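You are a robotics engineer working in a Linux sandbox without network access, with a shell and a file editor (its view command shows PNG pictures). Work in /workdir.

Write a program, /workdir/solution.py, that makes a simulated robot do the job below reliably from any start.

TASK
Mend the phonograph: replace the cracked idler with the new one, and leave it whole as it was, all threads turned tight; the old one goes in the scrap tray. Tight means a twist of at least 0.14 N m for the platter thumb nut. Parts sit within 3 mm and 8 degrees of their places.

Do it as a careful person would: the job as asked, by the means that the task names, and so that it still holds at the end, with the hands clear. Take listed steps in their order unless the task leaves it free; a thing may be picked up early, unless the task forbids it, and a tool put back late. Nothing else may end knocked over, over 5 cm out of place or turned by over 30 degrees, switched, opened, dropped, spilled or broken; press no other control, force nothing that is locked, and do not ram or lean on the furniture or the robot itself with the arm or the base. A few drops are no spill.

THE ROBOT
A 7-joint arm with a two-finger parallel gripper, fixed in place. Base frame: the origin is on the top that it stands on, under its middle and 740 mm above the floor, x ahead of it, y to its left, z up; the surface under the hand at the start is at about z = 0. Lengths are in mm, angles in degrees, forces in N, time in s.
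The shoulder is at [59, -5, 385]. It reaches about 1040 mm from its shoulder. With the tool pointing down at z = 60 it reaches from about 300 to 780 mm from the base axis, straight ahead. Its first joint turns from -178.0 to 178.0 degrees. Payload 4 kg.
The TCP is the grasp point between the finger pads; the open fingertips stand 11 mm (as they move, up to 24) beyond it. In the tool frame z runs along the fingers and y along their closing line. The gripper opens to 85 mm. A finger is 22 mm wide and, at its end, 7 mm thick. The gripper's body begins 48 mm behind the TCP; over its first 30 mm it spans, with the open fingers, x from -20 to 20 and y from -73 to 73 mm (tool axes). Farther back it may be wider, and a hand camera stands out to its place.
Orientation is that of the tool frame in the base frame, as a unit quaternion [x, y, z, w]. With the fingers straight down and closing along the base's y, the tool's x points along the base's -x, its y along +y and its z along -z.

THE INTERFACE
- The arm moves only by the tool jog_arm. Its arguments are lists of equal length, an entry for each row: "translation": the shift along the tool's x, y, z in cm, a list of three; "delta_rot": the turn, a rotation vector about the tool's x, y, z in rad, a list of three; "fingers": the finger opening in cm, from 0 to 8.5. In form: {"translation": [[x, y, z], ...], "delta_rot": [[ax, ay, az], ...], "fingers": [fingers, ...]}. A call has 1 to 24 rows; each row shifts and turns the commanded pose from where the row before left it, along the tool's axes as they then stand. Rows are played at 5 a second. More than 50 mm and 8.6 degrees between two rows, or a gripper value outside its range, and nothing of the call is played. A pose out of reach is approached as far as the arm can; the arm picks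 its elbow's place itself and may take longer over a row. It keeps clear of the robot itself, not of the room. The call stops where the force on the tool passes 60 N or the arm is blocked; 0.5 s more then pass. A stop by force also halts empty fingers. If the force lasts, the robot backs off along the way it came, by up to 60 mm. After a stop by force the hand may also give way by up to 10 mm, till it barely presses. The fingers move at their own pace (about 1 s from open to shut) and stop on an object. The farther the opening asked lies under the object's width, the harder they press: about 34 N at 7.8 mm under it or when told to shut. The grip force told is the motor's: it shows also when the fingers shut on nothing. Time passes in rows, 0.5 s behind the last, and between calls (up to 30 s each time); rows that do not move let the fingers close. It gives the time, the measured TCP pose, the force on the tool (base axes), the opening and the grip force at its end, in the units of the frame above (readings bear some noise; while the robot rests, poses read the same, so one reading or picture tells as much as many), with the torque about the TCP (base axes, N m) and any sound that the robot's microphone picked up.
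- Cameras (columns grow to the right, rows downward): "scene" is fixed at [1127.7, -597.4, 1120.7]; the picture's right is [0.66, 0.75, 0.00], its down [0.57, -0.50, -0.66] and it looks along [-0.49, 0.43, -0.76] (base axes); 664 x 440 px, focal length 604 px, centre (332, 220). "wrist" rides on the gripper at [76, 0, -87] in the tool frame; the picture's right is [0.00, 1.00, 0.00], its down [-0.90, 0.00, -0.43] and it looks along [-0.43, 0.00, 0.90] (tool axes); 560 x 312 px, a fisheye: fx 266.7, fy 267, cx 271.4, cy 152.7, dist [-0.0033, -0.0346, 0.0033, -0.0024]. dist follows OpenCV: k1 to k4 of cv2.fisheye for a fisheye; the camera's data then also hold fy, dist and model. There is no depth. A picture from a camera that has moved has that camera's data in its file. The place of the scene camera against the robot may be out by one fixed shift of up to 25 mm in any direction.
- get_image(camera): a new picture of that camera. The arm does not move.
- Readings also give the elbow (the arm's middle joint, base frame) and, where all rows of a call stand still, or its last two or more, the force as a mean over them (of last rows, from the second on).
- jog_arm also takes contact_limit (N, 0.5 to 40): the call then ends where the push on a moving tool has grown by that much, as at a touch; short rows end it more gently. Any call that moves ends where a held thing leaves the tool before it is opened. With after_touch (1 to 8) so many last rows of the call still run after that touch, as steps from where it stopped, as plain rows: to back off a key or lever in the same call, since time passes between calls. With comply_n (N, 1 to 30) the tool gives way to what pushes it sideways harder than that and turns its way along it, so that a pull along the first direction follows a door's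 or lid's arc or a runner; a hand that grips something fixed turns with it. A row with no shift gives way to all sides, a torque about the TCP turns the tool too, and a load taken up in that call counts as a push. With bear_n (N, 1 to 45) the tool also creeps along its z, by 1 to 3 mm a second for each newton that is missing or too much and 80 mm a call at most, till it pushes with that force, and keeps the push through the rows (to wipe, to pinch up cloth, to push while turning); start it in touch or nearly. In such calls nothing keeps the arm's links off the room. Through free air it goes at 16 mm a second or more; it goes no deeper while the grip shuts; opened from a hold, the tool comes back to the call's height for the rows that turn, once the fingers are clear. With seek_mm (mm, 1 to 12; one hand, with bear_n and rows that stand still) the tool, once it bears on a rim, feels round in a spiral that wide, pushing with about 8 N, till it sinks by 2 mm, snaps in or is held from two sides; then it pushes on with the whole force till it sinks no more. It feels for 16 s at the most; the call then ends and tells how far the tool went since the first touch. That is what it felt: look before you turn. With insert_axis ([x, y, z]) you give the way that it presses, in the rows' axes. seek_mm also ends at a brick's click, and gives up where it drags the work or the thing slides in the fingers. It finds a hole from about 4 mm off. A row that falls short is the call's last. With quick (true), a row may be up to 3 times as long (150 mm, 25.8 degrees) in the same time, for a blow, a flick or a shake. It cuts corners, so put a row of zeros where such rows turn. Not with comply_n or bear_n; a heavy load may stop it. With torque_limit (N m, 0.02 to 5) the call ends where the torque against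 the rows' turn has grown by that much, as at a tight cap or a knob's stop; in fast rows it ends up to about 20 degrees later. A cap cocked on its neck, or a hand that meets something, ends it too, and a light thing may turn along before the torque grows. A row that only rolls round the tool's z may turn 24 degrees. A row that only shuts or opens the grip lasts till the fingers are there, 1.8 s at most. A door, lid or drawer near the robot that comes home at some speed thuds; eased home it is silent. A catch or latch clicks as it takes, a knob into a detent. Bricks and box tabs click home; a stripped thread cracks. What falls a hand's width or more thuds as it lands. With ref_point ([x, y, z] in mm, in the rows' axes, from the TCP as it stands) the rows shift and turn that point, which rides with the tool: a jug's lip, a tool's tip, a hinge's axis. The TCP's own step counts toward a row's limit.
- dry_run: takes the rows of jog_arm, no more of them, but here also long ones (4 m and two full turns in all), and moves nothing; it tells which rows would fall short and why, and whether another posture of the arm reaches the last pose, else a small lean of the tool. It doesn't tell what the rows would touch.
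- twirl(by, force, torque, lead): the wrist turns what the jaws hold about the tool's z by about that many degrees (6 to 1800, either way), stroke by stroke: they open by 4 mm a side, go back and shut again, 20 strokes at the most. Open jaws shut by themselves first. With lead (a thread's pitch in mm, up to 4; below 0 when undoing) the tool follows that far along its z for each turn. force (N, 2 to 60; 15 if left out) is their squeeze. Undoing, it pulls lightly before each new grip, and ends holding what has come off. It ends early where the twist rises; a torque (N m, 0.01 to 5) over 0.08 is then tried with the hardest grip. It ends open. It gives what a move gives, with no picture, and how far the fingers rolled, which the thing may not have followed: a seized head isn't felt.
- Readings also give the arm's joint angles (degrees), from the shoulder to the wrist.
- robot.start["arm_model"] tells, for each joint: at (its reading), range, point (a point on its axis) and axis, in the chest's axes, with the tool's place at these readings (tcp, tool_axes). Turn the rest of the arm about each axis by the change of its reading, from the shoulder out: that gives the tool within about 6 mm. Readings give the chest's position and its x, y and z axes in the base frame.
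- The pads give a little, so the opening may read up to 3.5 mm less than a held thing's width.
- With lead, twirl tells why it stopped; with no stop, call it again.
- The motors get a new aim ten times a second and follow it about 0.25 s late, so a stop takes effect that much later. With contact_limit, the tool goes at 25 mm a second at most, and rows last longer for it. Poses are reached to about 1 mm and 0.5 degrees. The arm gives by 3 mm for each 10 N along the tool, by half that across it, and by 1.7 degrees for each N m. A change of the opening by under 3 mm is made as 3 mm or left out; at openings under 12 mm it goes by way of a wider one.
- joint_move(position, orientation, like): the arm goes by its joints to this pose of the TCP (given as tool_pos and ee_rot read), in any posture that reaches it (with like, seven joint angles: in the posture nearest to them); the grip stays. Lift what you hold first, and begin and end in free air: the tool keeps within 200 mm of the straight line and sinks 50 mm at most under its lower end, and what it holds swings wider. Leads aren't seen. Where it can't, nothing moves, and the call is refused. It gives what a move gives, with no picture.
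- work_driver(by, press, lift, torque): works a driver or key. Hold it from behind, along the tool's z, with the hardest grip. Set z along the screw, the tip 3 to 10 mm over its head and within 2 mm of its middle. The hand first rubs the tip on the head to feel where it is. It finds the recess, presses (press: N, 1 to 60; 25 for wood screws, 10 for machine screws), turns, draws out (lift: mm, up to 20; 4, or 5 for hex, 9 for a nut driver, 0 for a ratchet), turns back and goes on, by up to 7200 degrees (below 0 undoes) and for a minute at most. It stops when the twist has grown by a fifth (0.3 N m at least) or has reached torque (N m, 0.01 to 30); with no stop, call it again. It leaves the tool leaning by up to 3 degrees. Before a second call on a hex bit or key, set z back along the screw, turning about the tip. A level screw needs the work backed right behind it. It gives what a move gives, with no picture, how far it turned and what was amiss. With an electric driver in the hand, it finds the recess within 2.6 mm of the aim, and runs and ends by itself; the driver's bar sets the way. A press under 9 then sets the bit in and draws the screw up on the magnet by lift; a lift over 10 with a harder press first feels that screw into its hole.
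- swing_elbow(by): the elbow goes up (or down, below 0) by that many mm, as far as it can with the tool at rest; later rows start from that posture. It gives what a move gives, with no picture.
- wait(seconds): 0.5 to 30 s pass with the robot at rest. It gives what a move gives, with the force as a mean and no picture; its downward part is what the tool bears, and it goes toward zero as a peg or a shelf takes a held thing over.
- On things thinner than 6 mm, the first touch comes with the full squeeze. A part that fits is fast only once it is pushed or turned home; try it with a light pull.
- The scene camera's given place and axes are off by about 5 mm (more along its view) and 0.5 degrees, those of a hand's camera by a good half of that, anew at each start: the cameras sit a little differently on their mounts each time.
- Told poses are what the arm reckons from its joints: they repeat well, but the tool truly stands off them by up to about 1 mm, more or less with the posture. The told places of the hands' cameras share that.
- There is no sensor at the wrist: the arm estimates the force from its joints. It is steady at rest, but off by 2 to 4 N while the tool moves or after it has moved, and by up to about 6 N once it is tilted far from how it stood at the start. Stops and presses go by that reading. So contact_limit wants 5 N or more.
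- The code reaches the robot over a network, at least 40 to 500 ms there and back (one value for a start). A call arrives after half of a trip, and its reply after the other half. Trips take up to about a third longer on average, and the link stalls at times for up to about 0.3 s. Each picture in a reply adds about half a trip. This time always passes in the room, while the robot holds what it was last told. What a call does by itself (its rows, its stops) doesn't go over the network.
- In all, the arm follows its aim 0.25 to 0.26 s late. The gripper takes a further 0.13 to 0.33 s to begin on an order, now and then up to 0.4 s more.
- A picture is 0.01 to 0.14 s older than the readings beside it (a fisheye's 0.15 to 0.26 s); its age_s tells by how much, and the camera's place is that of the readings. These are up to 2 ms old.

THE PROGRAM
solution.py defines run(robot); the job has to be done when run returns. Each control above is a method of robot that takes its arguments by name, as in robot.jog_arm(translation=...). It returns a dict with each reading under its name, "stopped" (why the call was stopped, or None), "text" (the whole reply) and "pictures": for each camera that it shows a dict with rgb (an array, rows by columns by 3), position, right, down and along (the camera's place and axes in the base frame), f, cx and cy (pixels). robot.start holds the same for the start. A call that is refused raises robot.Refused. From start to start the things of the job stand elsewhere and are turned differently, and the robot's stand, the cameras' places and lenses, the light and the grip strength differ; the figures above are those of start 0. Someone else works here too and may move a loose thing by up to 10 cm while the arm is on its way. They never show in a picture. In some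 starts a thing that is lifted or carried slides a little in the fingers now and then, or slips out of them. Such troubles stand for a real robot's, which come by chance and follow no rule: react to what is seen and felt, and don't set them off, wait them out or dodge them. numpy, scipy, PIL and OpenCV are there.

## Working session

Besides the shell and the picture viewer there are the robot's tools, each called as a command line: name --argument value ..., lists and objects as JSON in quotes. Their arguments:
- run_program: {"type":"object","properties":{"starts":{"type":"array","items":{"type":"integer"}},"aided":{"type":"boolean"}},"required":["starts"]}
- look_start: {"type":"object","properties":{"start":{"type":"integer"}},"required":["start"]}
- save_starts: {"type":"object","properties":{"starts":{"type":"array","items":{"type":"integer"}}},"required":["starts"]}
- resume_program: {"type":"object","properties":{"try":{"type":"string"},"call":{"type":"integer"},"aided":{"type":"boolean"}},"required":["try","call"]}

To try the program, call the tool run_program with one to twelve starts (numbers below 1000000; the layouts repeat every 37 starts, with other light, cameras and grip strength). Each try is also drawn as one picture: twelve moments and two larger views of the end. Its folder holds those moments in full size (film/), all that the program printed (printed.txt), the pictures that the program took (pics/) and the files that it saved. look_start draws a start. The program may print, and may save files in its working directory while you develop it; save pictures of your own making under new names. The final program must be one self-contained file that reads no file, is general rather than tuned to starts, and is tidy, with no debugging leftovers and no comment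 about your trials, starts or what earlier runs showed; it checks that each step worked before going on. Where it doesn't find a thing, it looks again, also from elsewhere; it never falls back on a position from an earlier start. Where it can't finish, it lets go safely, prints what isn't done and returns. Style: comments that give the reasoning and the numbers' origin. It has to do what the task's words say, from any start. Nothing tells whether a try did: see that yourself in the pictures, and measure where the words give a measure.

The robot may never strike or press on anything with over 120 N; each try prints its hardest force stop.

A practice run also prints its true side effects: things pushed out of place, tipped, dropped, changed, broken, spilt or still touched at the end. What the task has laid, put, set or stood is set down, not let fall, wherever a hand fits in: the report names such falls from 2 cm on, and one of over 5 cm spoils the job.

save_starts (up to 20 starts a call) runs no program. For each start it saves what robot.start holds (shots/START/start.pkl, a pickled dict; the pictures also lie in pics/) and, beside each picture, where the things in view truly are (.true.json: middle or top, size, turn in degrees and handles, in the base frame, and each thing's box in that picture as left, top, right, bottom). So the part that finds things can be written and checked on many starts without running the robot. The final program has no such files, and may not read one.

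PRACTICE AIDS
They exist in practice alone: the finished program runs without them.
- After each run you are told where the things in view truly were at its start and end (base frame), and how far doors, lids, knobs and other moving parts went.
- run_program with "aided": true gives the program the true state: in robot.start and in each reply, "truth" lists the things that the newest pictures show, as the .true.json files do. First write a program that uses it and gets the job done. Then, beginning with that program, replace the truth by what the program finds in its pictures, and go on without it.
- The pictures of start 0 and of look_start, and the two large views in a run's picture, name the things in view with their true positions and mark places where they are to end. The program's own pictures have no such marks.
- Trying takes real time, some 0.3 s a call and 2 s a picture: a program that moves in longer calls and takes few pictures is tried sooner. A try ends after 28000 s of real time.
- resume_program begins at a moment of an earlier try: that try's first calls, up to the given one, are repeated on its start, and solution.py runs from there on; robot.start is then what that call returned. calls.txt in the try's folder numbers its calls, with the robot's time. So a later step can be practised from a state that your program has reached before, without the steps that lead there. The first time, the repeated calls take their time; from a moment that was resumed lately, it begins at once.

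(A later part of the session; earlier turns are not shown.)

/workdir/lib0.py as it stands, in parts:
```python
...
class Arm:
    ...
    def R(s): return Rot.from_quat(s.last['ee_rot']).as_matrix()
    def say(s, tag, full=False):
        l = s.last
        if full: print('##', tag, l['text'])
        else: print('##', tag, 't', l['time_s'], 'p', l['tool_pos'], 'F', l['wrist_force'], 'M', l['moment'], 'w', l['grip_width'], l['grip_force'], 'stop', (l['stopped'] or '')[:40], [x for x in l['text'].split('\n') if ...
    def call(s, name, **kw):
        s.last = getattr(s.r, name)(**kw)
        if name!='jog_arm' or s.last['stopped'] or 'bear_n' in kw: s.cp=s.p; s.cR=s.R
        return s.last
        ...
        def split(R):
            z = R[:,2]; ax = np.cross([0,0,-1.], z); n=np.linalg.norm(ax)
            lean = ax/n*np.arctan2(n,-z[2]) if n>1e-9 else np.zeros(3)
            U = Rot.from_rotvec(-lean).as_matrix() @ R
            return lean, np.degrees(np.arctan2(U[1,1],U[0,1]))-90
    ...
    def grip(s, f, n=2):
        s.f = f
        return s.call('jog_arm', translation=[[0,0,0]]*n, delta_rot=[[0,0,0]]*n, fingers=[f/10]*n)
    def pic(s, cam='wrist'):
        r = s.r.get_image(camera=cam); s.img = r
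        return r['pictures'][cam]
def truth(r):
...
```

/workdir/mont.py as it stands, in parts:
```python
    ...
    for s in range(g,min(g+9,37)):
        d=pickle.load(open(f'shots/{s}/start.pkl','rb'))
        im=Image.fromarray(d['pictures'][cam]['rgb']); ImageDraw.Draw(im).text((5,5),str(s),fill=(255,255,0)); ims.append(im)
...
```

```bash
cd /workdir && grep -vE "^chest|^elbow|^moment|^mean" runs/013_start0/printed.txt | cut -c1-220; grep -n twirl runs/013_start0/calls.txt
```

```text
## hub t 548.3 p [339.8, 200.3, 56.3] F [-1.0, -0.8, -0.5] M [0.32, -0.11, 0.14] w 37.8 33.7 stop  []
## platter [0, 0] [ 0.  -0.1] t 560.3 p [356.5, -46.0, 119.3] F [-0.2, -0.1, -4.0] M [0.11, -0.12, 0.13] w 37.8 33.7 stop stopped in row 24: the force on the tool []
## platter [1, 0] [ 0.7 -0.1] t 569.3 p [356.9, -46.4, 119.2] F [-1.6, 1.6, -4.8] M [-0.09, -0.19, 0.1] w 37.8 34.3 stop stopped in row 24: the force on the tool []
## platter [0, -1] [ 0.2 -1.3] t 576.7 p [357.5, -46.6, 139.8] F [-0.8, 1.7, -5.5] M [-0.15, -0.21, 0.0] w 37.8 33.8 stop stopped in row 17: the force on the tool []
## platter [2, 0] [ 2.7 -0.3] t 584.2 p [357.7, -46.1, 133.5] F [-3.4, 2.3, -2.2] M [-0.12, -0.12, 0.01] w 37.4 33.9 stop stopped in row 19: the force on the tool []
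## platter [0, 2] [1.2 1.9] t 592.7 p [357.1, -45.4, 119.3] F [-1.0, -2.0, -4.2] M [-0.18, -0.07, 0.03] w 37.4 33.6 stop stopped in row 24: the force on the tool []
## platter [-3, 0] [-3.3  0.4] t 601.6 p [356.3, -45.9, 119.2] F [3.1, 0.0, -4.5] M [-0.05, -0.08, 0.18] w 37.4 33.8 stop stopped in row 24: the force on the tool []
## platter [0, 0] [-0.7  0.2] t 610.5 p [356.6, -45.6, 119.4] F [-0.8, 0.7, -5.1] M [-0.11, -0.11, -0.01] w 37.4 34.0 stop stopped in row 24: the force on the tool []
## platter t 618.1 p [356.6, -45.8, 119.1] F [-0.5, -0.1, -4.4] M [-0.13, -0.11, 0.24] w 37.4 33.7 stop stopped in row 24: the force on the tool []
     phonograph platter [357.0, -46.0, 87.0] -8.0 0 [63.0, 111.0]
     platter thumb nut [430.0, -220.0, 9.0] 167.0 0 [0.0, 17.0]
## nut [4, 0] [4.2 0.2] t 634.9 p [360.7, -46.4, 147.2] F [-1.5, 0.7, 0.2] M [-0.04, -0.32, 0.07] w 27.7 33.3 stop stopped in row 8: the force on the tool  []
## nut [2, 0] [ 1.8 -0.1] t 639.4 p [359.3, -45.7, 147.3] F [-0.6, -0.3, -0.2] M [-0.01, -0.15, 0.08] w 27.7 33.5 stop stopped in row 7: the force on the tool  []
## nut [0, 2] [0.1 1.4] t 644.0 p [356.9, -44.7, 146.0] F [0.3, 0.0, -0.7] M [-0.27, -0.03, -0.01] w 27.7 34.2 stop stopped in row 9: the force on the tool  []
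## nut [-1, 0] [-1.3  0.3] t 649.4 p [356.6, -45.9, 143.5] F [-0.2, -0.4, -1.2] M [-0.13, -0.16, -0.05] w 27.7 33.6 stop stopped in row 11: the force on the tool []
## nut [0, -1] [ 0.7 -0.8] t 654.7 p [356.8, -45.7, 143.7] F [-0.6, 0.2, -1.9] M [-0.04, -0.14, 0.1] w 27.7 33.3 stop stopped in row 11: the force on the tool []
## nut [0, 0] [0.4 0. ] t 659.7 p [356.9, -46.0, 143.7] F [-0.8, 0.1, -0.6] M [-0.07, -0.11, 0.12] w 27.7 33.5 stop stopped in row 10: the force on the tool []
     phonograph platter [357.0, -46.0, 87.0] -8.0 0 [63.0, 111.0]
     platter thumb nut [357.0, -46.0, 126.0] 167.0 0 [117.0, 134.0]
## twirl time_s: 725.3
tool_pos: [356.2, -46.1, 141.7]
ee_rot: [0.503, 0.864, 0.0, 0.002]
wrist_force: [-0.5, -0.3, -2.2]
grip_width: 41.7
grip_force: 0.0
joint angles: [33.4, 42.4, 61.1, 135.1, -64.1, 40.9, -163.5]
fingers rolled: 960.0
strokes: 6
     phonograph platter [357.0, -46.0, 87.0] -8.0 0 [63.0, 111.0]
     platter thumb nut [357.0, -46.0, 123.0] -73.0 0 [115.0, 132.0]
## twirl time_s: 785.8
tool_pos: [356.5, -45.9, 140.0]
ee_rot: [0.5, 0.866, -0.005, -0.001]
wrist_force: [1.4, 0.3, -2.4]
grip_width: 41.7
grip_force: 0.0
joint angles: [33.4, 42.9, 60.6, 134.5, -63.1, 40.9, -164.6]
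fingers rolled: 720.0
strokes: 5
     phonograph platter [357.0, -46.0, 87.0] -8.0 0 [63.0, 111.0]
     platter thumb nut [357.0, -46.0, 121.0] -73.0 0 [113.0, 130.0]
## twirl time_s: 839.9
tool_pos: [357.0, -45.4, 138.0]
ee_rot: [-0.476, 0.88, 0.0, -0.004]
wrist_force: [-0.4, -0.6, -0.8]
grip_width: 41.7
grip_force: 0.0
joint angles: [15.0, 32.7, 31.8, 134.0, -43.8, 23.9, -69.3]
fingers rolled: 476.0
strokes: 5
stopped: the twist at the wrist rose to the torque asked for
     phonograph platter [357.0, -46.0, 87.0] -8.0 0 [63.0, 111.0]
     platter thumb nut [357.0, -46.0, 120.0] 169.0 0 [111.0, 128.0]
10:10 85.8 s twirl
11:11 156.7 s twirl
13:13 229.2 s twirl
15:15 266.1 s twirl
311:311 725.3 s twirl
313:313 785.8 s twirl
315:315 839.9 s twirl
```

```bash
cd /workdir && cat > ex1.py <<'E'
def run(robot):
    a = Arm(robot)
    a.grip(0); a.say('grip')
    tot=0
    def roll(d):
        nonlocal tot; tot+=d
        a.call('jog_arm',translation=[[0,0,0]]*3,delta_rot=[[0,0,np.radians(d)],[0,0,0],[0,0,0]],fingers=[0]*3)
        r=a.pic() if False else None
        a.say('roll %d yaw %.1f'%(tot,np.degrees(np.arctan2(a.R[1,1],a.R[0,1]))))
    for i in range(30): 
        roll(3)
        if 'crack' in a.last['text']: break
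    a.pic(); print([t for t in a.img['truth'] if 'nut' in t['name'] or 'deck' in t['name']])
    for i in range(14): roll(-3)
    a.pic(); print([t for t in a.img['truth'] if 'nut' in t['name'] or 'deck' in t['name']])
E
cat lib0.py ex1.py > solution.py
```

```text
(no output)
```

resume_program --try "013_start0" --call 315 --aided true

```text
start 0: the program ran to its end; ended at 893 s after 47 calls; force stops 0; side effects: ph nut is still touched; picture: runs/014_start0/film.png
truly, at the start (base frame, mm): phonograph deck middle [387.0, -48.0, 61.0], turned -4.0 degrees; new idler middle [731.0, -88.0, 6.0], turned 80.0 degrees; phonograph platter middle [357.0, -46.0, 87.0], turned -4.0 degrees; platter thumb nut middle [357.0, -46.0, 120.0], turned -4.0 degrees; scrap tray top [742.0, 46.0, 4.0], turned 76.0 degrees
truly, at the end (base frame, mm): phonograph deck middle [387.0, -48.0, 61.0], turned -4.0 degrees; phonograph platter middle [357.0, -46.0, 87.0], turned -8.0 degrees; platter thumb nut middle [357.0, -46.0, 120.0], turned -159.0 degrees; cracked idler middle [742.0, 46.0, 10.0], turned -64.0 degrees; scrap tray top [742.0, 46.0, 4.0], turned 76.0 degrees; scrap tray middle [742.0, 46.0, 11.0], turned 76.0 degrees; phonograph leaflet middle [688.0, 234.0, 133.0], turned 0.0 degrees
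38.2] F [-0.5, -1.0, -1.4] M [0.1, -0.19, 0.44] w 27.7 33.7 stop  []
## roll 87 yaw 60.5 t 875.1 p [356.8, -46.1, 138.2] F [0.9, -2.0, -1.7] M [0.0, -0.07, 0.59] w 27.7 33.6 stop  []
## roll 90 yaw 57.2 t 876.2 p [356.7, -46.1, 138.2] F [0.4, -0.5, -1.1] M [0.12, 0.05, 0.39] w 28.1 33.8 stop  []
[{'name': 'phonograph deck', 'centre': [387.0, -48.0, 61.0], 'size': [280.0, 210.0, 121.0], 'yaw': -4.0, 'tilt': 0, 'foot_top_z': [0.0, 121.0]}, {'name': 'platter thumb nut', 'centre': [357.0, -46.0, 120.0], 'size': [28.0, 28.0, 17.0], 'yaw': 167.0, 'tilt': 0, 'foot_top_z': [111.0, 128.0]}]
## roll 87 yaw 59.4 t 877.5 p [356.6, -46.0, 138.2] F [-0.8, 0.0, -1.2] M [0.05, -0.1, 0.01] w 28.1 33.5 stop  []
## roll 84 yaw 62.5 t 878.6 p [356.8, -46.0, 138.1] F [0.2, 0.1, -0.8] M [0.01, -0.06, 0.05] w 27.7 33.4 stop  []
## roll 81 yaw 65.4 t 879.8 p [356.8, -46.1, 138.1] F [0.2, -0.3, -1.7] M [0.0, -0.16, -0.11] w 27.7 34.2 stop  []
## roll 78 yaw 68.4 t 880.9 p [356.7, -46.0, 138.1] F [-0.4, 0.8, -2.3] M [-0.06, -0.14, -0.17] w 27.7 33.7 stop  []
## roll 75 yaw 71.4 t 882.1 p [356.7, -46.0, 138.1] F [-1.7, -0.2, -1.9] M [0.11, -0.37, -0.23] w 27.7 34.0 stop  []
## roll 72 yaw 74.5 t 883.2 p [356.7, -45.9, 138.1] F [-0.6, 0.7, -1.3] M [-0.08, -0.15, -0.13] w 27.7 33.7 stop  []
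## roll 69 yaw 77.6 t 884.4 p [356.7, -45.9, 138.1] F [0.4, 0.9, 0.0] M [-0.19, -0.05, -0.05] w 27.7 33.8 stop  []
## roll 66 yaw 80.4 t 885.6 p [356.7, -45.8, 138.1] F [0.3, 0.4, -0.3] M [-0.26, -0.02, 0.01] w 27.7 33.8 stop  []
## roll 63 yaw 83.6 t 886.7 p [356.7, -45.8, 138.1] F [0.4, 0.6, -1.9] M [-0.2, -0.08, 0.02] w 27.7 33.3 stop  []
## roll 60 yaw 86.6 t 887.9 p [356.7, -45.8, 138.1] F [-1.0, -0.3, -2.3] M [-0.02, -0.3, 0.08] w 27.7 33.6 stop  []
## roll 57 yaw 89.7 t 889.0 p [356.7, -45.8, 138.1] F [-0.9, -0.5, -1.7] M [-0.05, -0.3, 0.09] w 27.7 33.7 stop  []
## roll 54 yaw 92.6 t 890.2 p [356.7, -45.8, 138.2] F [-0.6, -1.0, -0.1] M [0.25, -0.24, 0.05] w 27.7 33.9 stop  []
## roll 51 yaw 95.8 t 891.4 p [356.7, -45.7, 138.2] F [-0.9, -0.9, -1.6] M [0.16, -0.24, 0.05] w 27.7 33.8 stop  []
## roll 48 yaw 98.6 t 892.5 p [356.7, -45.7, 138.2] F [-0.1, 0.2, -1.6] M [0.06, -0.13, -0.03] w 27.7 33.6 stop  []
[{'name': 'phonograph deck', 'centre': [387.0, -48.0, 61.0], 'size': [280.0, 210.0, 121.0], 'yaw': -4.0, 'tilt': 0, 'foot_top_z': [0.0, 121.0]}, {'name': 'platter thumb nut', 'centre': [357.0, -46.0, 120.0], 'size': [28.0, 28.0, 17.0], 'yaw': -159.0, 'tilt': 0, 'foot_top_z': [112.0, 129.0]}]
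```

```bash
cd /workdir && cat runs/014_start0/printed.txt | sed -E 's/ t [0-9.]+ p \[[^]]*\]//' | cut -c1-260
```

```text
## grip F [-0.7, -0.1, -0.4] M [0.06, -0.2, 0.1] w 28.1 34.2 stop  []
## roll 3 yaw 144.3 F [-0.1, -1.3, -1.5] M [0.06, 0.02, 0.33] w 28.1 33.7 stop  []
## roll 6 yaw 141.4 F [1.1, 2.4, -1.7] M [-0.12, -0.1, 0.26] w 28.1 33.6 stop  []
## roll 9 yaw 138.2 F [-0.6, -0.3, -2.0] M [-0.15, -0.14, 0.23] w 27.7 33.9 stop  []
## roll 12 yaw 135.2 F [0.3, 1.1, -1.2] M [-0.12, -0.21, 0.36] w 27.7 34.1 stop  []
## roll 15 yaw 132.5 F [-0.1, 1.6, -2.2] M [-0.31, -0.18, 0.39] w 27.7 33.8 stop  []
## roll 18 yaw 129.5 F [0.7, 0.0, -1.9] M [-0.16, -0.04, 0.56] w 27.7 33.8 stop  []
## roll 21 yaw 126.4 F [0.0, -0.2, -1.8] M [0.01, 0.02, 0.47] w 28.1 33.7 stop  []
## roll 24 yaw 123.6 F [1.2, -0.5, -2.0] M [0.03, 0.01, 0.33] w 28.1 33.3 stop  []
## roll 27 yaw 120.1 F [0.8, 0.8, -1.7] M [-0.24, 0.01, 0.22] w 28.1 33.7 stop  []
## roll 30 yaw 117.1 F [-0.7, 0.8, -1.3] M [-0.13, -0.2, 0.24] w 28.1 33.9 stop  []
## roll 33 yaw 113.9 F [-0.5, 0.7, -1.9] M [-0.1, -0.09, 0.22] w 27.7 33.9 stop  []
## roll 36 yaw 111.3 F [-0.2, -0.5, -2.0] M [0.09, -0.19, 0.36] w 27.7 33.9 stop  []
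## roll 39 yaw 108.4 F [-0.3, -1.8, -1.2] M [0.16, -0.18, 0.39] w 27.7 34.0 stop  []
## roll 42 yaw 105.3 F [-1.0, -0.7, -1.0] M [0.05, -0.24, 0.49] w 27.7 34.1 stop  []
## roll 45 yaw 102.3 F [0.1, -0.2, -1.9] M [-0.06, -0.18, 0.41] w 28.1 33.6 stop  []
## roll 48 yaw 98.9 F [0.7, 0.8, -1.9] M [-0.24, -0.13, 0.3] w 28.1 34.1 stop  []
## roll 51 yaw 96.3 F [0.4, -0.6, -1.7] M [-0.12, 0.07, 0.31] w 28.1 33.8 stop  []
## roll 54 yaw 93.2 F [1.0, -0.1, -2.4] M [0.11, -0.08, 0.39] w 27.7 33.5 stop  []
## roll 57 yaw 90.3 F [0.3, -0.2, -1.7] M [-0.08, 0.0, 0.41] w 27.7 34.0 stop  []
## roll 60 yaw 87.5 F [-0.6, 0.8, -1.9] M [-0.17, -0.14, 0.44] w 27.7 33.8 stop  []
## roll 63 yaw 84.5 F [0.0, 0.4, -1.8] M [-0.14, -0.17, 0.42] w 27.7 33.7 stop  []
## roll 66 yaw 81.4 F [-1.2, -0.8, -2.2] M [0.02, -0.09, 0.3] w 28.1 33.7 stop  []
## roll 69 yaw 78.3 F [-0.3, -0.4, -1.8] M [-0.04, -0.18, 0.29] w 28.1 33.6 stop  []
## roll 72 yaw 74.9 F [-1.9, -1.0, -0.5] M [0.11, -0.18, 0.1] w 28.1 33.6 stop  []
## roll 75 yaw 72.1 F [-0.6, -0.6, -1.5] M [-0.04, -0.25, 0.16] w 28.1 34.2 stop  []
## roll 78 yaw 68.8 F [0.5, -0.4, -1.2] M [0.01, -0.09, 0.23] w 27.7 33.8 stop  []
## roll 81 yaw 66.2 F [-0.5, 0.0, -2.2] M [-0.01, -0.18, 0.32] w 27.7 33.7 stop  []
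## roll 84 yaw 63.2 F [-0.5, -1.0, -1.4] M [0.1, -0.19, 0.44] w 27.7 33.7 stop  []
## roll 87 yaw 60.5 F [0.9, -2.0, -1.7] M [0.0, -0.07, 0.59] w 27.7 33.6 stop  []
## roll 90 yaw 57.2 F [0.4, -0.5, -1.1] M [0.12, 0.05, 0.39] w 28.1 33.8 stop  []
[{'name': 'phonograph deck', 'centre': [387.0, -48.0, 61.0], 'size': [280.0, 210.0, 121.0], 'yaw': -4.0, 'tilt': 0, 'foot_top_z': [0.0, 121.0]}, {'name': 'platter thumb nut', 'centre': [357.0, -46.0, 120.0], 'size': [28.0, 28.0, 17.0], 'yaw': 167.0, 'tilt': 0,
## roll 87 yaw 59.4 F [-0.8, 0.0, -1.2] M [0.05, -0.1, 0.01] w 28.1 33.5 stop  []
## roll 84 yaw 62.5 F [0.2, 0.1, -0.8] M [0.01, -0.06, 0.05] w 27.7 33.4 stop  []
## roll 81 yaw 65.4 F [0.2, -0.3, -1.7] M [0.0, -0.16, -0.11] w 27.7 34.2 stop  []
## roll 78 yaw 68.4 F [-0.4, 0.8, -2.3] M [-0.06, -0.14, -0.17] w 27.7 33.7 stop  []
## roll 75 yaw 71.4 F [-1.7, -0.2, -1.9] M [0.11, -0.37, -0.23] w 27.7 34.0 stop  []
## roll 72 yaw 74.5 F [-0.6, 0.7, -1.3] M [-0.08, -0.15, -0.13] w 27.7 33.7 stop  []
## roll 69 yaw 77.6 F [0.4, 0.9, 0.0] M [-0.19, -0.05, -0.05] w 27.7 33.8 stop  []
## roll 66 yaw 80.4 F [0.3, 0.4, -0.3] M [-0.26, -0.02, 0.01] w 27.7 33.8 stop  []
## roll 63 yaw 83.6 F [0.4, 0.6, -1.9] M [-0.2, -0.08, 0.02] w 27.7 33.3 stop  []
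## roll 60 yaw 86.6 F [-1.0, -0.3, -2.3] M [-0.02, -0.3, 0.08] w 27.7 33.6 stop  []
## roll 57 yaw 89.7 F [-0.9, -0.5, -1.7] M [-0.05, -0.3, 0.09] w 27.7 33.7 stop  []
## roll 54 yaw 92.6 F [-0.6, -1.0, -0.1] M [0.25, -0.24, 0.05] w 27.7 33.9 stop  []
## roll 51 yaw 95.8 F [-0.9, -0.9, -1.6] M [0.16, -0.24, 0.05] w 27.7 33.8 stop  []
## roll 48 yaw 98.6 F [-0.1, 0.2, -1.6] M [0.06, -0.13, -0.03] w 27.7 33.6 stop  []
[{'name': 'phonograph deck', 'centre': [387.0, -48.0, 61.0], 'size': [280.0, 210.0, 121.0], 'yaw': -4.0, 'tilt': 0, 'foot_top_z': [0.0, 121.0]}, {'name': 'platter thumb nut', 'centre': [357.0, -46.0, 120.0], 'size': [28.0, 28.0, 17.0], 'yaw': -159.0, 'tilt': 0
```

```bash
cd /workdir && cat > vis0.py <<'E'
import numpy as np, cv2, json, pickle, glob, os
from scipy.spatial.transform import Rotation as Rot
def load(png):
    d=json.load(open(png[:-4]+'.json')); d={k:(np.array(v) if isinstance(v,list) else v) for k,v in d.items()}
    d['rgb']=cv2.imread(png)[:,:,::-1].copy(); return d
def proj(c,P):
    q=(np.asarray(P,float)-c['position'])@np.array([c['right'],c['down'],c['along']]).T
    r=np.hypot(q[...,0],q[...,1])+1e-9
    if 'dist' in c:
        t=np.arctan2(r,q[...,2]); k=c['dist']; s=t*(1+t*t*(k[0]+t*t*(k[1]+t*t*(k[2]+t*t*k[3]))))/r
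    else: s=1/q[...,2]
    return np.stack([c['f']*s*q[...,0]+c['cx']-.5,c.get('fy',c['f'])*s*q[...,1]+c['cy']-.5],-1)
def rect(c,xy,z,half,res):
    g=np.arange(-half,half+res/2,res); X,Y=np.meshgrid(g+xy[0],xy[1]-g)
    uv=proj(c,np.stack([X,Y,np.full_like(X,z)],-1)).astype(np.float32)
    return cv2.remap(c['rgb'],uv[...,0],uv[...,1],cv2.INTER_CUBIC)
def things(s):
    T={}
    for c in ('scene','wrist'):
        for t in json.load(open(f'shots/{s}/pics/000_{c}.true.json'))['things']: T.setdefault(t['name'].split()[-1],t)
    return T
E
python3 - <<'E'
from vis0 import *
ims=[]
for s in range(37):
    d=pickle.load(open(f'shots/{s}/start.pkl','rb')); T=things(s)
    c=d['pictures']['wrist']
    im=c['rgb'].copy(); cv2.putText(im,str(s),(5,25),0,.8,(255,255,0),2); ims.append(cv2.resize(im,(336,187),interpolation=cv2.INTER_AREA))
    if s<37: print(s,c['f'],c['cx'],c['cy'],c['dist'], end=' | ' if s%2==0 else '\n')
ims+= [np.zeros_like(ims[0])]*5
cv2.imwrite('v/a.png',np.vstack([np.hstack(ims[i:i+6]) for i in range(0,42,6)])[:,:,::-1])
E
```

```text
0 266.7 271.4 152.7 [-0.0033 -0.0346  0.0033 -0.0024] | 1 266.7 271.4 152.7 [-0.0033 -0.0346  0.0033 -0.0024]
2 266.7 271.4 152.7 [-0.0033 -0.0346  0.0033 -0.0024] | 3 266.7 271.4 152.7 [-0.0033 -0.0346  0.0033 -0.0024]
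4 266.7 271.4 152.7 [-0.0033 -0.0346  0.0033 -0.0024] | 5 266.7 271.4 152.7 [-0.0033 -0.0346  0.0033 -0.0024]
6 266.7 271.4 152.7 [-0.0033 -0.0346  0.0033 -0.0024] | 7 266.7 271.4 152.7 [-0.0033 -0.0346  0.0033 -0.0024]
8 266.7 271.4 152.7 [-0.0033 -0.0346  0.0033 -0.0024] | 9 266.7 271.4 152.7 [-0.0033 -0.0346  0.0033 -0.0024]
10 266.7 271.4 152.7 [-0.0033 -0.0346  0.0033 -0.0024] | 11 266.7 271.4 152.7 [-0.0033 -0.0346  0.0033 -0.0024]
12 266.7 271.4 152.7 [-0.0033 -0.0346  0.0033 -0.0024] | 13 266.7 271.4 152.7 [-0.0033 -0.0346  0.0033 -0.0024]
14 266.7 271.4 152.7 [-0.0033 -0.0346  0.0033 -0.0024] | 15 266.7 271.4 152.7 [-0.0033 -0.0346  0.0033 -0.0024]
16 266.7 271.4 152.7 [-0.0033 -0.0346  0.0033 -0.0024] | 17 266.7 271.4 152.7 [-0.0033 -0.0346  0.0033 -0.0024]
18 266.7 271.4 152.7 [-0.0033 -0.0346  0.0033 -0.0024] | 19 266.7 271.4 152.7 [-0.0033 -0.0346  0.0033 -0.0024]
20 266.7 271.4 152.7 [-0.0033 -0.0346  0.0033 -0.0024] | 21 266.7 271.4 152.7 [-0.0033 -0.0346  0.0033 -0.0024]
22 266.7 271.4 152.7 [-0.0033 -0.0346  0.0033 -0.0024] | 23 266.7 271.4 152.7 [-0.0033 -0.0346  0.0033 -0.0024]
24 266.7 271.4 152.7 [-0.0033 -0.0346  0.0033 -0.0024] | 25 266.7 271.4 152.7 [-0.0033 -0.0346  0.0033 -0.0024]
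26 266.7 271.4 152.7 [-0.0033 -0.0346  0.0033 -0.0024] | 27 266.7 271.4 152.7 [-0.0033 -0.0346  0.0033 -0.0024]
28 266.7 271.4 152.7 [-0.0033 -0.0346  0.0033 -0.0024] | 29 266.7 271.4 152.7 [-0.0033 -0.0346  0.0033 -0.0024]
30 266.7 271.4 152.7 [-0.0033 -0.0346  0.0033 -0.0024] | 31 266.7 271.4 152.7 [-0.0033 -0.0346  0.0033 -0.0024]
32 266.7 271.4 152.7 [-0.0033 -0.0346  0.0033 -0.0024] | 33 266.7 271.4 152.7 [-0.0033 -0.0346  0.0033 -0.0024]
34 266.7 271.4 152.7 [-0.0033 -0.0346  0.0033 -0.0024] | 35 266.7 271.4 152.7 [-0.0033 -0.0346  0.0033 -0.0024]
36 266.7 271.4 152.7 [-0.0033 -0.0346  0.0033 -0.0024] | 
```

View /workdir/v/a.png

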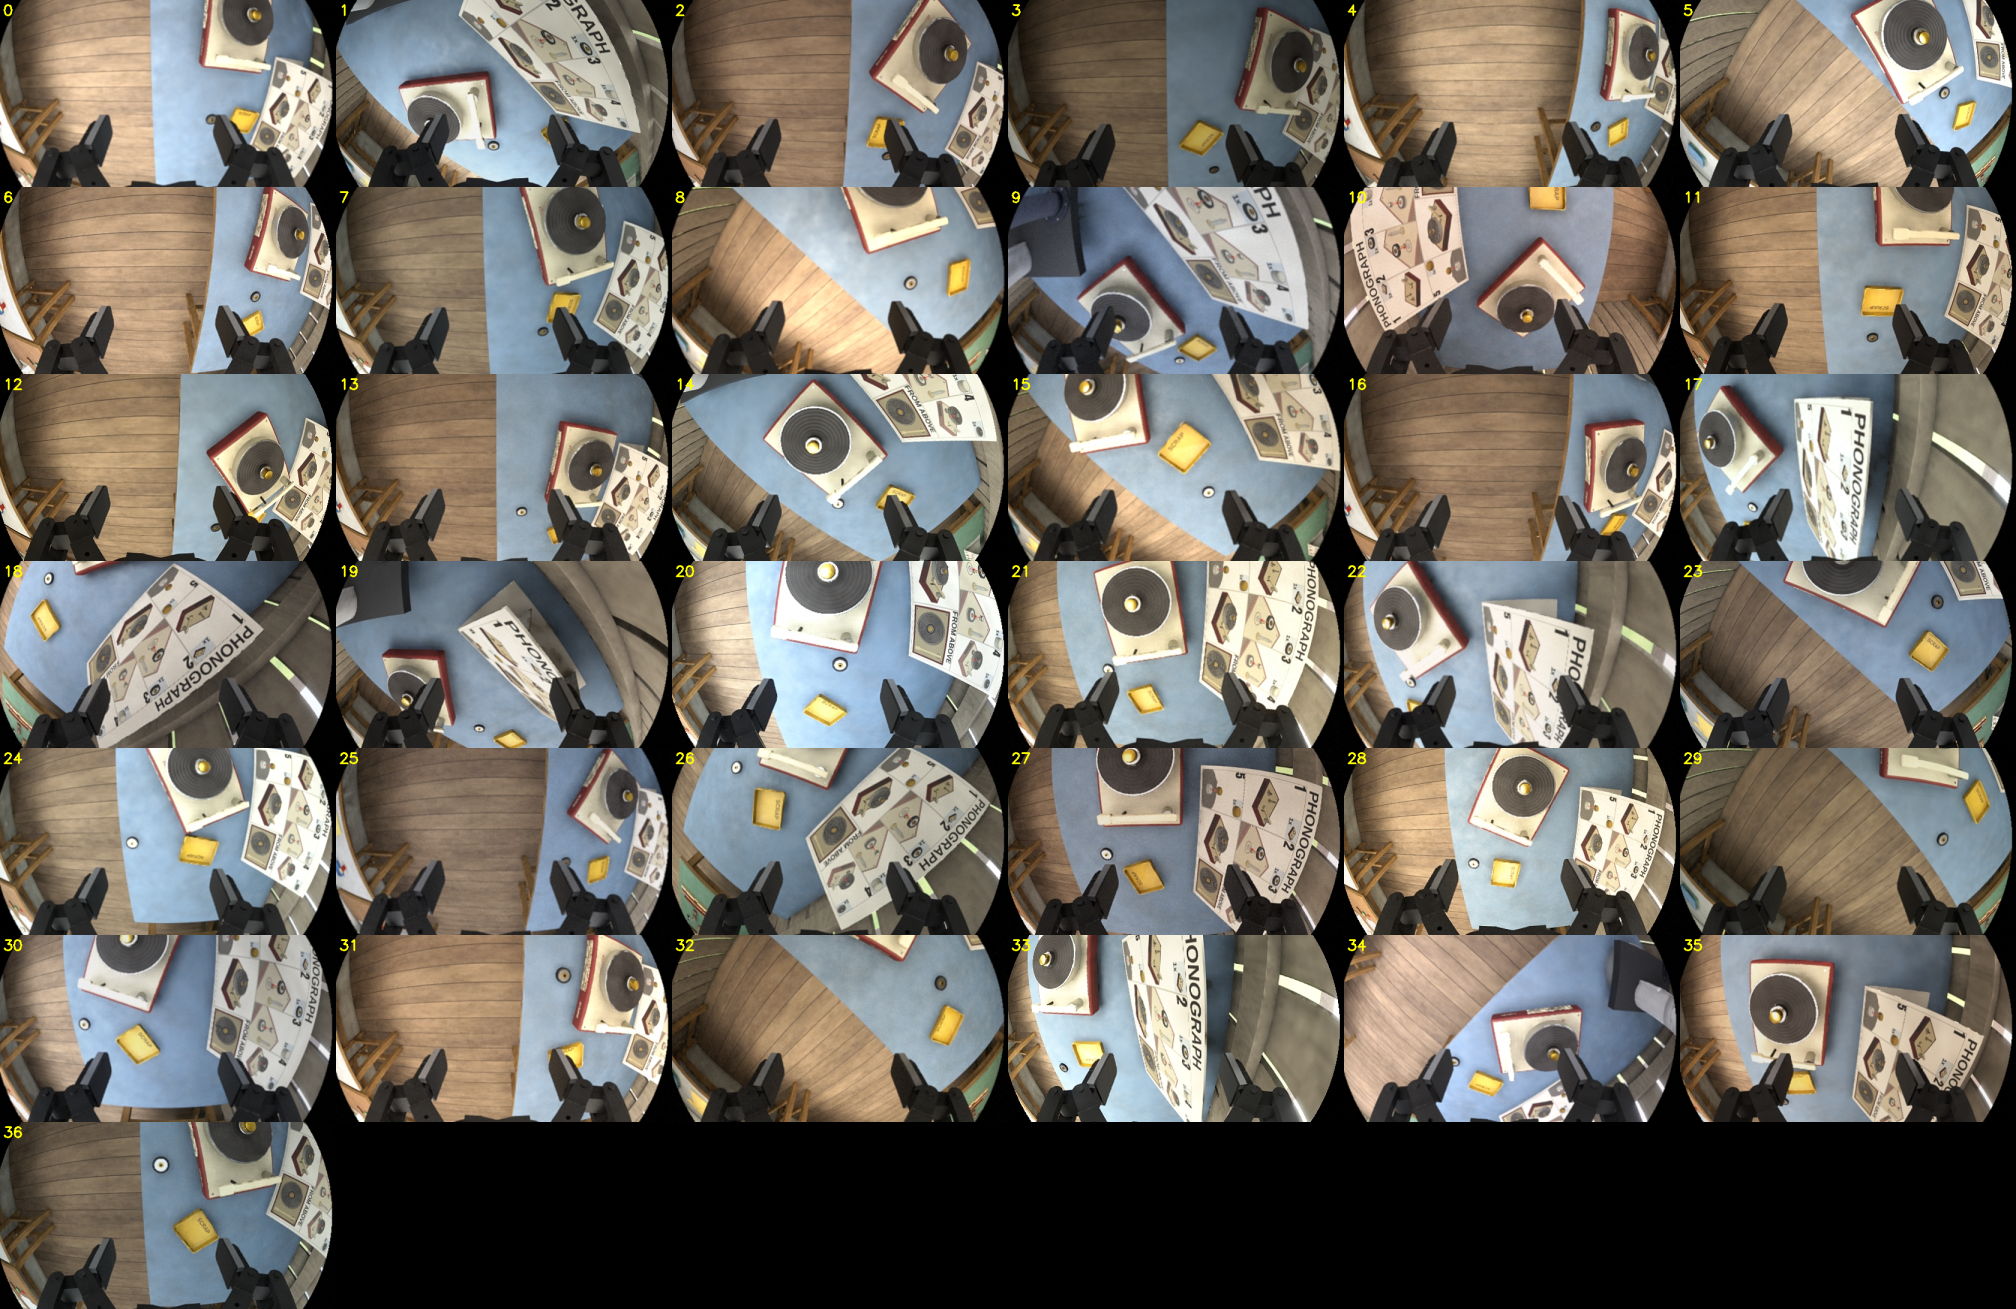

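```bash
cd /workdir && mkdir -p src && cat > src/b_arm.py <<'E'

# ------------------------------------------------------------------- the arm

def unit(degrees):
    return np.array([np.cos(np.radians(degrees)), np.sin(np.radians(degrees))])


def bearing(v):
    return float(np.degrees(np.arctan2(v[1], v[0])))


def wrap(degrees):
    return (degrees + 180) % 360 - 180


def at(xy, z):
    return np.array([xy[0], xy[1], z], float)


def tool_frame(heading, pitch=0.0):
    """Fingers down, the camera on the side of `heading`.  `pitch` swings the
    fingertips to that side about the closing line, which stays level: a part
    taken at some pitch stays upright at any heading while the pitch is kept."""
    return Rot.from_euler("ZYX", [heading, -pitch, 180], degrees=True).as_matrix()


def split_frame(frame):
    """A tool frame as a heading and a lean (a level rotation vector)."""
    axis = np.cross([0, 0, -1.0], frame[:, 2])
    size = np.linalg.norm(axis)
    lean = axis * (np.arctan2(size, -frame[2, 2]) / max(size, 1e-9))
    return bearing(Rot.from_rotvec(-lean).apply(frame[:, 0])), lean


def tip_reach(opening):
    """How far the fingertips stand beyond the TCP, measured by touching the table."""
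    return float(np.interp(opening, [0, 16, 28, 44, 60, 85], [24.2, 24.4, 23.7, 21.9, 18.9, 11]))


class Arm:
    """Moves in the base frame.  Rows add to the commanded pose, not to the measured
    one (which scatters round it by 0.3 mm), so the commanded pose is kept here."""

    def __init__(self, robot):
        self.robot = robot
        self.reply = robot.start
        self.fingers = OPEN
        model = robot.start["arm_model"]
        joints = np.array(model["point"])
        self.shoulder = at(joints[0], joints[1][2]) + robot.start["chest position"]
        self.hand_length = np.linalg.norm(joints[5] - model["tcp"])
        upper, fore = np.linalg.norm(joints[3] - joints[1]), np.linalg.norm(joints[5] - joints[3])
        # Shoulder-to-wrist spans with the elbow 22 degrees from straight and 3 from folded.
        bends = np.radians([model["range"][3][1] - 3, 22])
        self.spans = np.sqrt(upper ** 2 + fore ** 2 + 2 * upper * fore * np.cos(bends))
        self.resync()

    pos = property(lambda self: np.array(self.reply["tool_pos"], float))
    frame = property(lambda self: Rot.from_quat(self.reply["ee_rot"]).as_matrix())
    force = property(lambda self: np.array(self.reply["wrist_force"], float))
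    width = property(lambda self: self.reply["grip_width"])

    def resync(self):
        self.aim, self.aim_frame = self.pos, self.frame

    def outward(self, xy):
        return bearing(xy[:2] - self.shoulder[:2])

    def reaches(self, point, heading, pitch):
        wrist = point - self.hand_length * tool_frame(heading, pitch)[:, 2]
        return self.spans[0] <= np.linalg.norm(wrist - self.shoulder) <= self.spans[1]

    def routine(self, name, **arguments):
        """Run one of the robot's own routines; it leaves the command at the tool."""
        self.reply = getattr(self.robot, name)(**arguments)
        self.resync()
        return self.reply

    def unfold(self, point, heading):
        """Go by the joints into the plain posture: elbow up, in the plane of the reach."""
        azimuth = self.outward(point)
        self.routine("joint_move", position=point.tolist(),
                     orientation=Rot.from_matrix(tool_frame(heading)).as_quat().tolist(),
                     like=[azimuth, 25, 0, 95, 0, 60, wrap(heading - azimuth)])

    def follow(self, points, heading=None, pitch=0.0, step=40.0, rest=0, **options):
        """Go along a polyline while turning evenly to heading and pitch (no heading:
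        keep the frame).  Returns False where the robot cut the move short."""
        points = np.vstack([self.aim, points])
        along = np.r_[0, np.cumsum(np.linalg.norm(np.diff(points, axis=0), axis=1))]
        first, lean = split_frame(self.aim_frame)
        turn, swing = 0.0, np.zeros(3)
        if heading is not None:
            # The last joint has +-175 degrees about "camera outward": turn the way
            # that keeps it in there, which is not always the shorter one.
            last_joint = self.reply["joint angles"][6]
            roll = last_joint + wrap(first - self.outward(points[0]) - last_joint)
            azimuth = self.outward(points[-1])
            turn = wrap(heading - azimuth) - roll + wrap(azimuth - self.outward(points[0]))
            swing = split_frame(tool_frame(heading, pitch))[1] - lean
        # A row may turn 8.6 degrees at most.
        angle = abs(turn) + np.degrees(np.linalg.norm(swing))
        count = int(max(1, np.ceil(along[-1] / step), np.ceil(angle / 8)))
        shares = np.r_[np.linspace(0, 1, count + 1), np.ones(rest)]
        path = np.array([np.interp(shares * along[-1], along, c) for c in points.T]).T
        frames = [Rot.from_rotvec(lean + s * swing).as_matrix() @ tool_frame(first + s * turn)
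                  for s in shares]
        for begin in range(0, len(shares) - 1, 24):
            rows = range(begin, min(begin + 24, len(shares) - 1))
            self.reply = self.robot.jog_arm(
                translation=[(frames[i].T @ (path[i + 1] - path[i]) / 10).tolist() for i in rows],
                delta_rot=[Rot.from_matrix(frames[i].T @ frames[i + 1]).as_rotvec().tolist()
                           for i in rows],
                fingers=[self.fingers / 10] * len(rows), **options)
            if self.reply["stopped"] or "out of reach" in self.reply["text"]:
                self.resync()
                return False
        self.aim, self.aim_frame = path[-1], frames[-1]
        return True

    def move(self, points, heading=None, pitch=0.0, **options):
        """A move through free air.  There the measured pose tells of the commanded
        one, so part of the gap is booked against the command: this wears off the
        error that each resync brings in."""
        if not self.follow(points, heading, pitch, **options):
            raise Trouble(f"a move fell short: {self.reply['stopped'] or 'out of reach'}")
        self.aim = self.aim + 0.4 * (self.pos - self.aim)
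        gap = Rot.from_matrix(self.frame @ self.aim_frame.T).as_rotvec()
        self.aim_frame = Rot.from_rotvec(0.4 * gap).as_matrix() @ self.aim_frame

    def set_fingers(self, opening):
        self.fingers = opening
        self.follow(self.aim, rest=1)
E
cat > src/a_head0.py <<'E'
import cv2
import numpy as np
from scipy import ndimage, optimize
from scipy.spatial.transform import Rotation as Rot
OPEN=85.0
class Trouble(Exception): pass
E
cat > ex1.py <<'E'
def run(robot):
    a=Arm(robot)
    T={t['name']:t for t in robot.start['truth']}
    S=np.array(T['platter thumb nut']['centre'][:2]); az=a.outward(S)
    sh=a.shoulder[:2]
    r=np.clip(np.linalg.norm(S-sh),340,580)
    P=at(sh+r*unit(az),380)
    h0=split_frame(a.frame)[0]
    a.move(at(a.pos,max(380,a.pos[2])))
    a.move(P,h0+wrap(az-a.outward(a.pos)))
    print(a.reply['joint angles'])
    a.unfold(P,az-90); print(a.reply['joint angles'])
    def pic(tag):
        r=robot.get_image(camera='wrist'); print('PIC',tag,a.reply['tool_pos'],a.reply['ee_rot'],a.reply['joint angles'])
    for h in (-90,0,90):
        a.move(P,az+h,rest=2); pic('survey')
    for z,hs in ((230,(120,0,-120)),(165,(-90,0,90))):
        for h in hs:
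            a.move(at(S,z),az+h,rest=2); pic('cal')
    a.move(P,az)
    tray=np.array(T['scrap tray']['top'][:2]); az=a.outward(tray)
    P=at(sh+min(600,np.linalg.norm(tray-sh))*unit(az),360)
    for h in (0,90):
        a.move(P,az+h,rest=2); pic('far')
    a.set_fingers(0); print('GRIP',a.reply['grip_force'])
    robot.get_image(camera='scene')
E
cat src/a_head0.py src/b_arm.py ex1.py > solution.py
```

```text
(no output)
```

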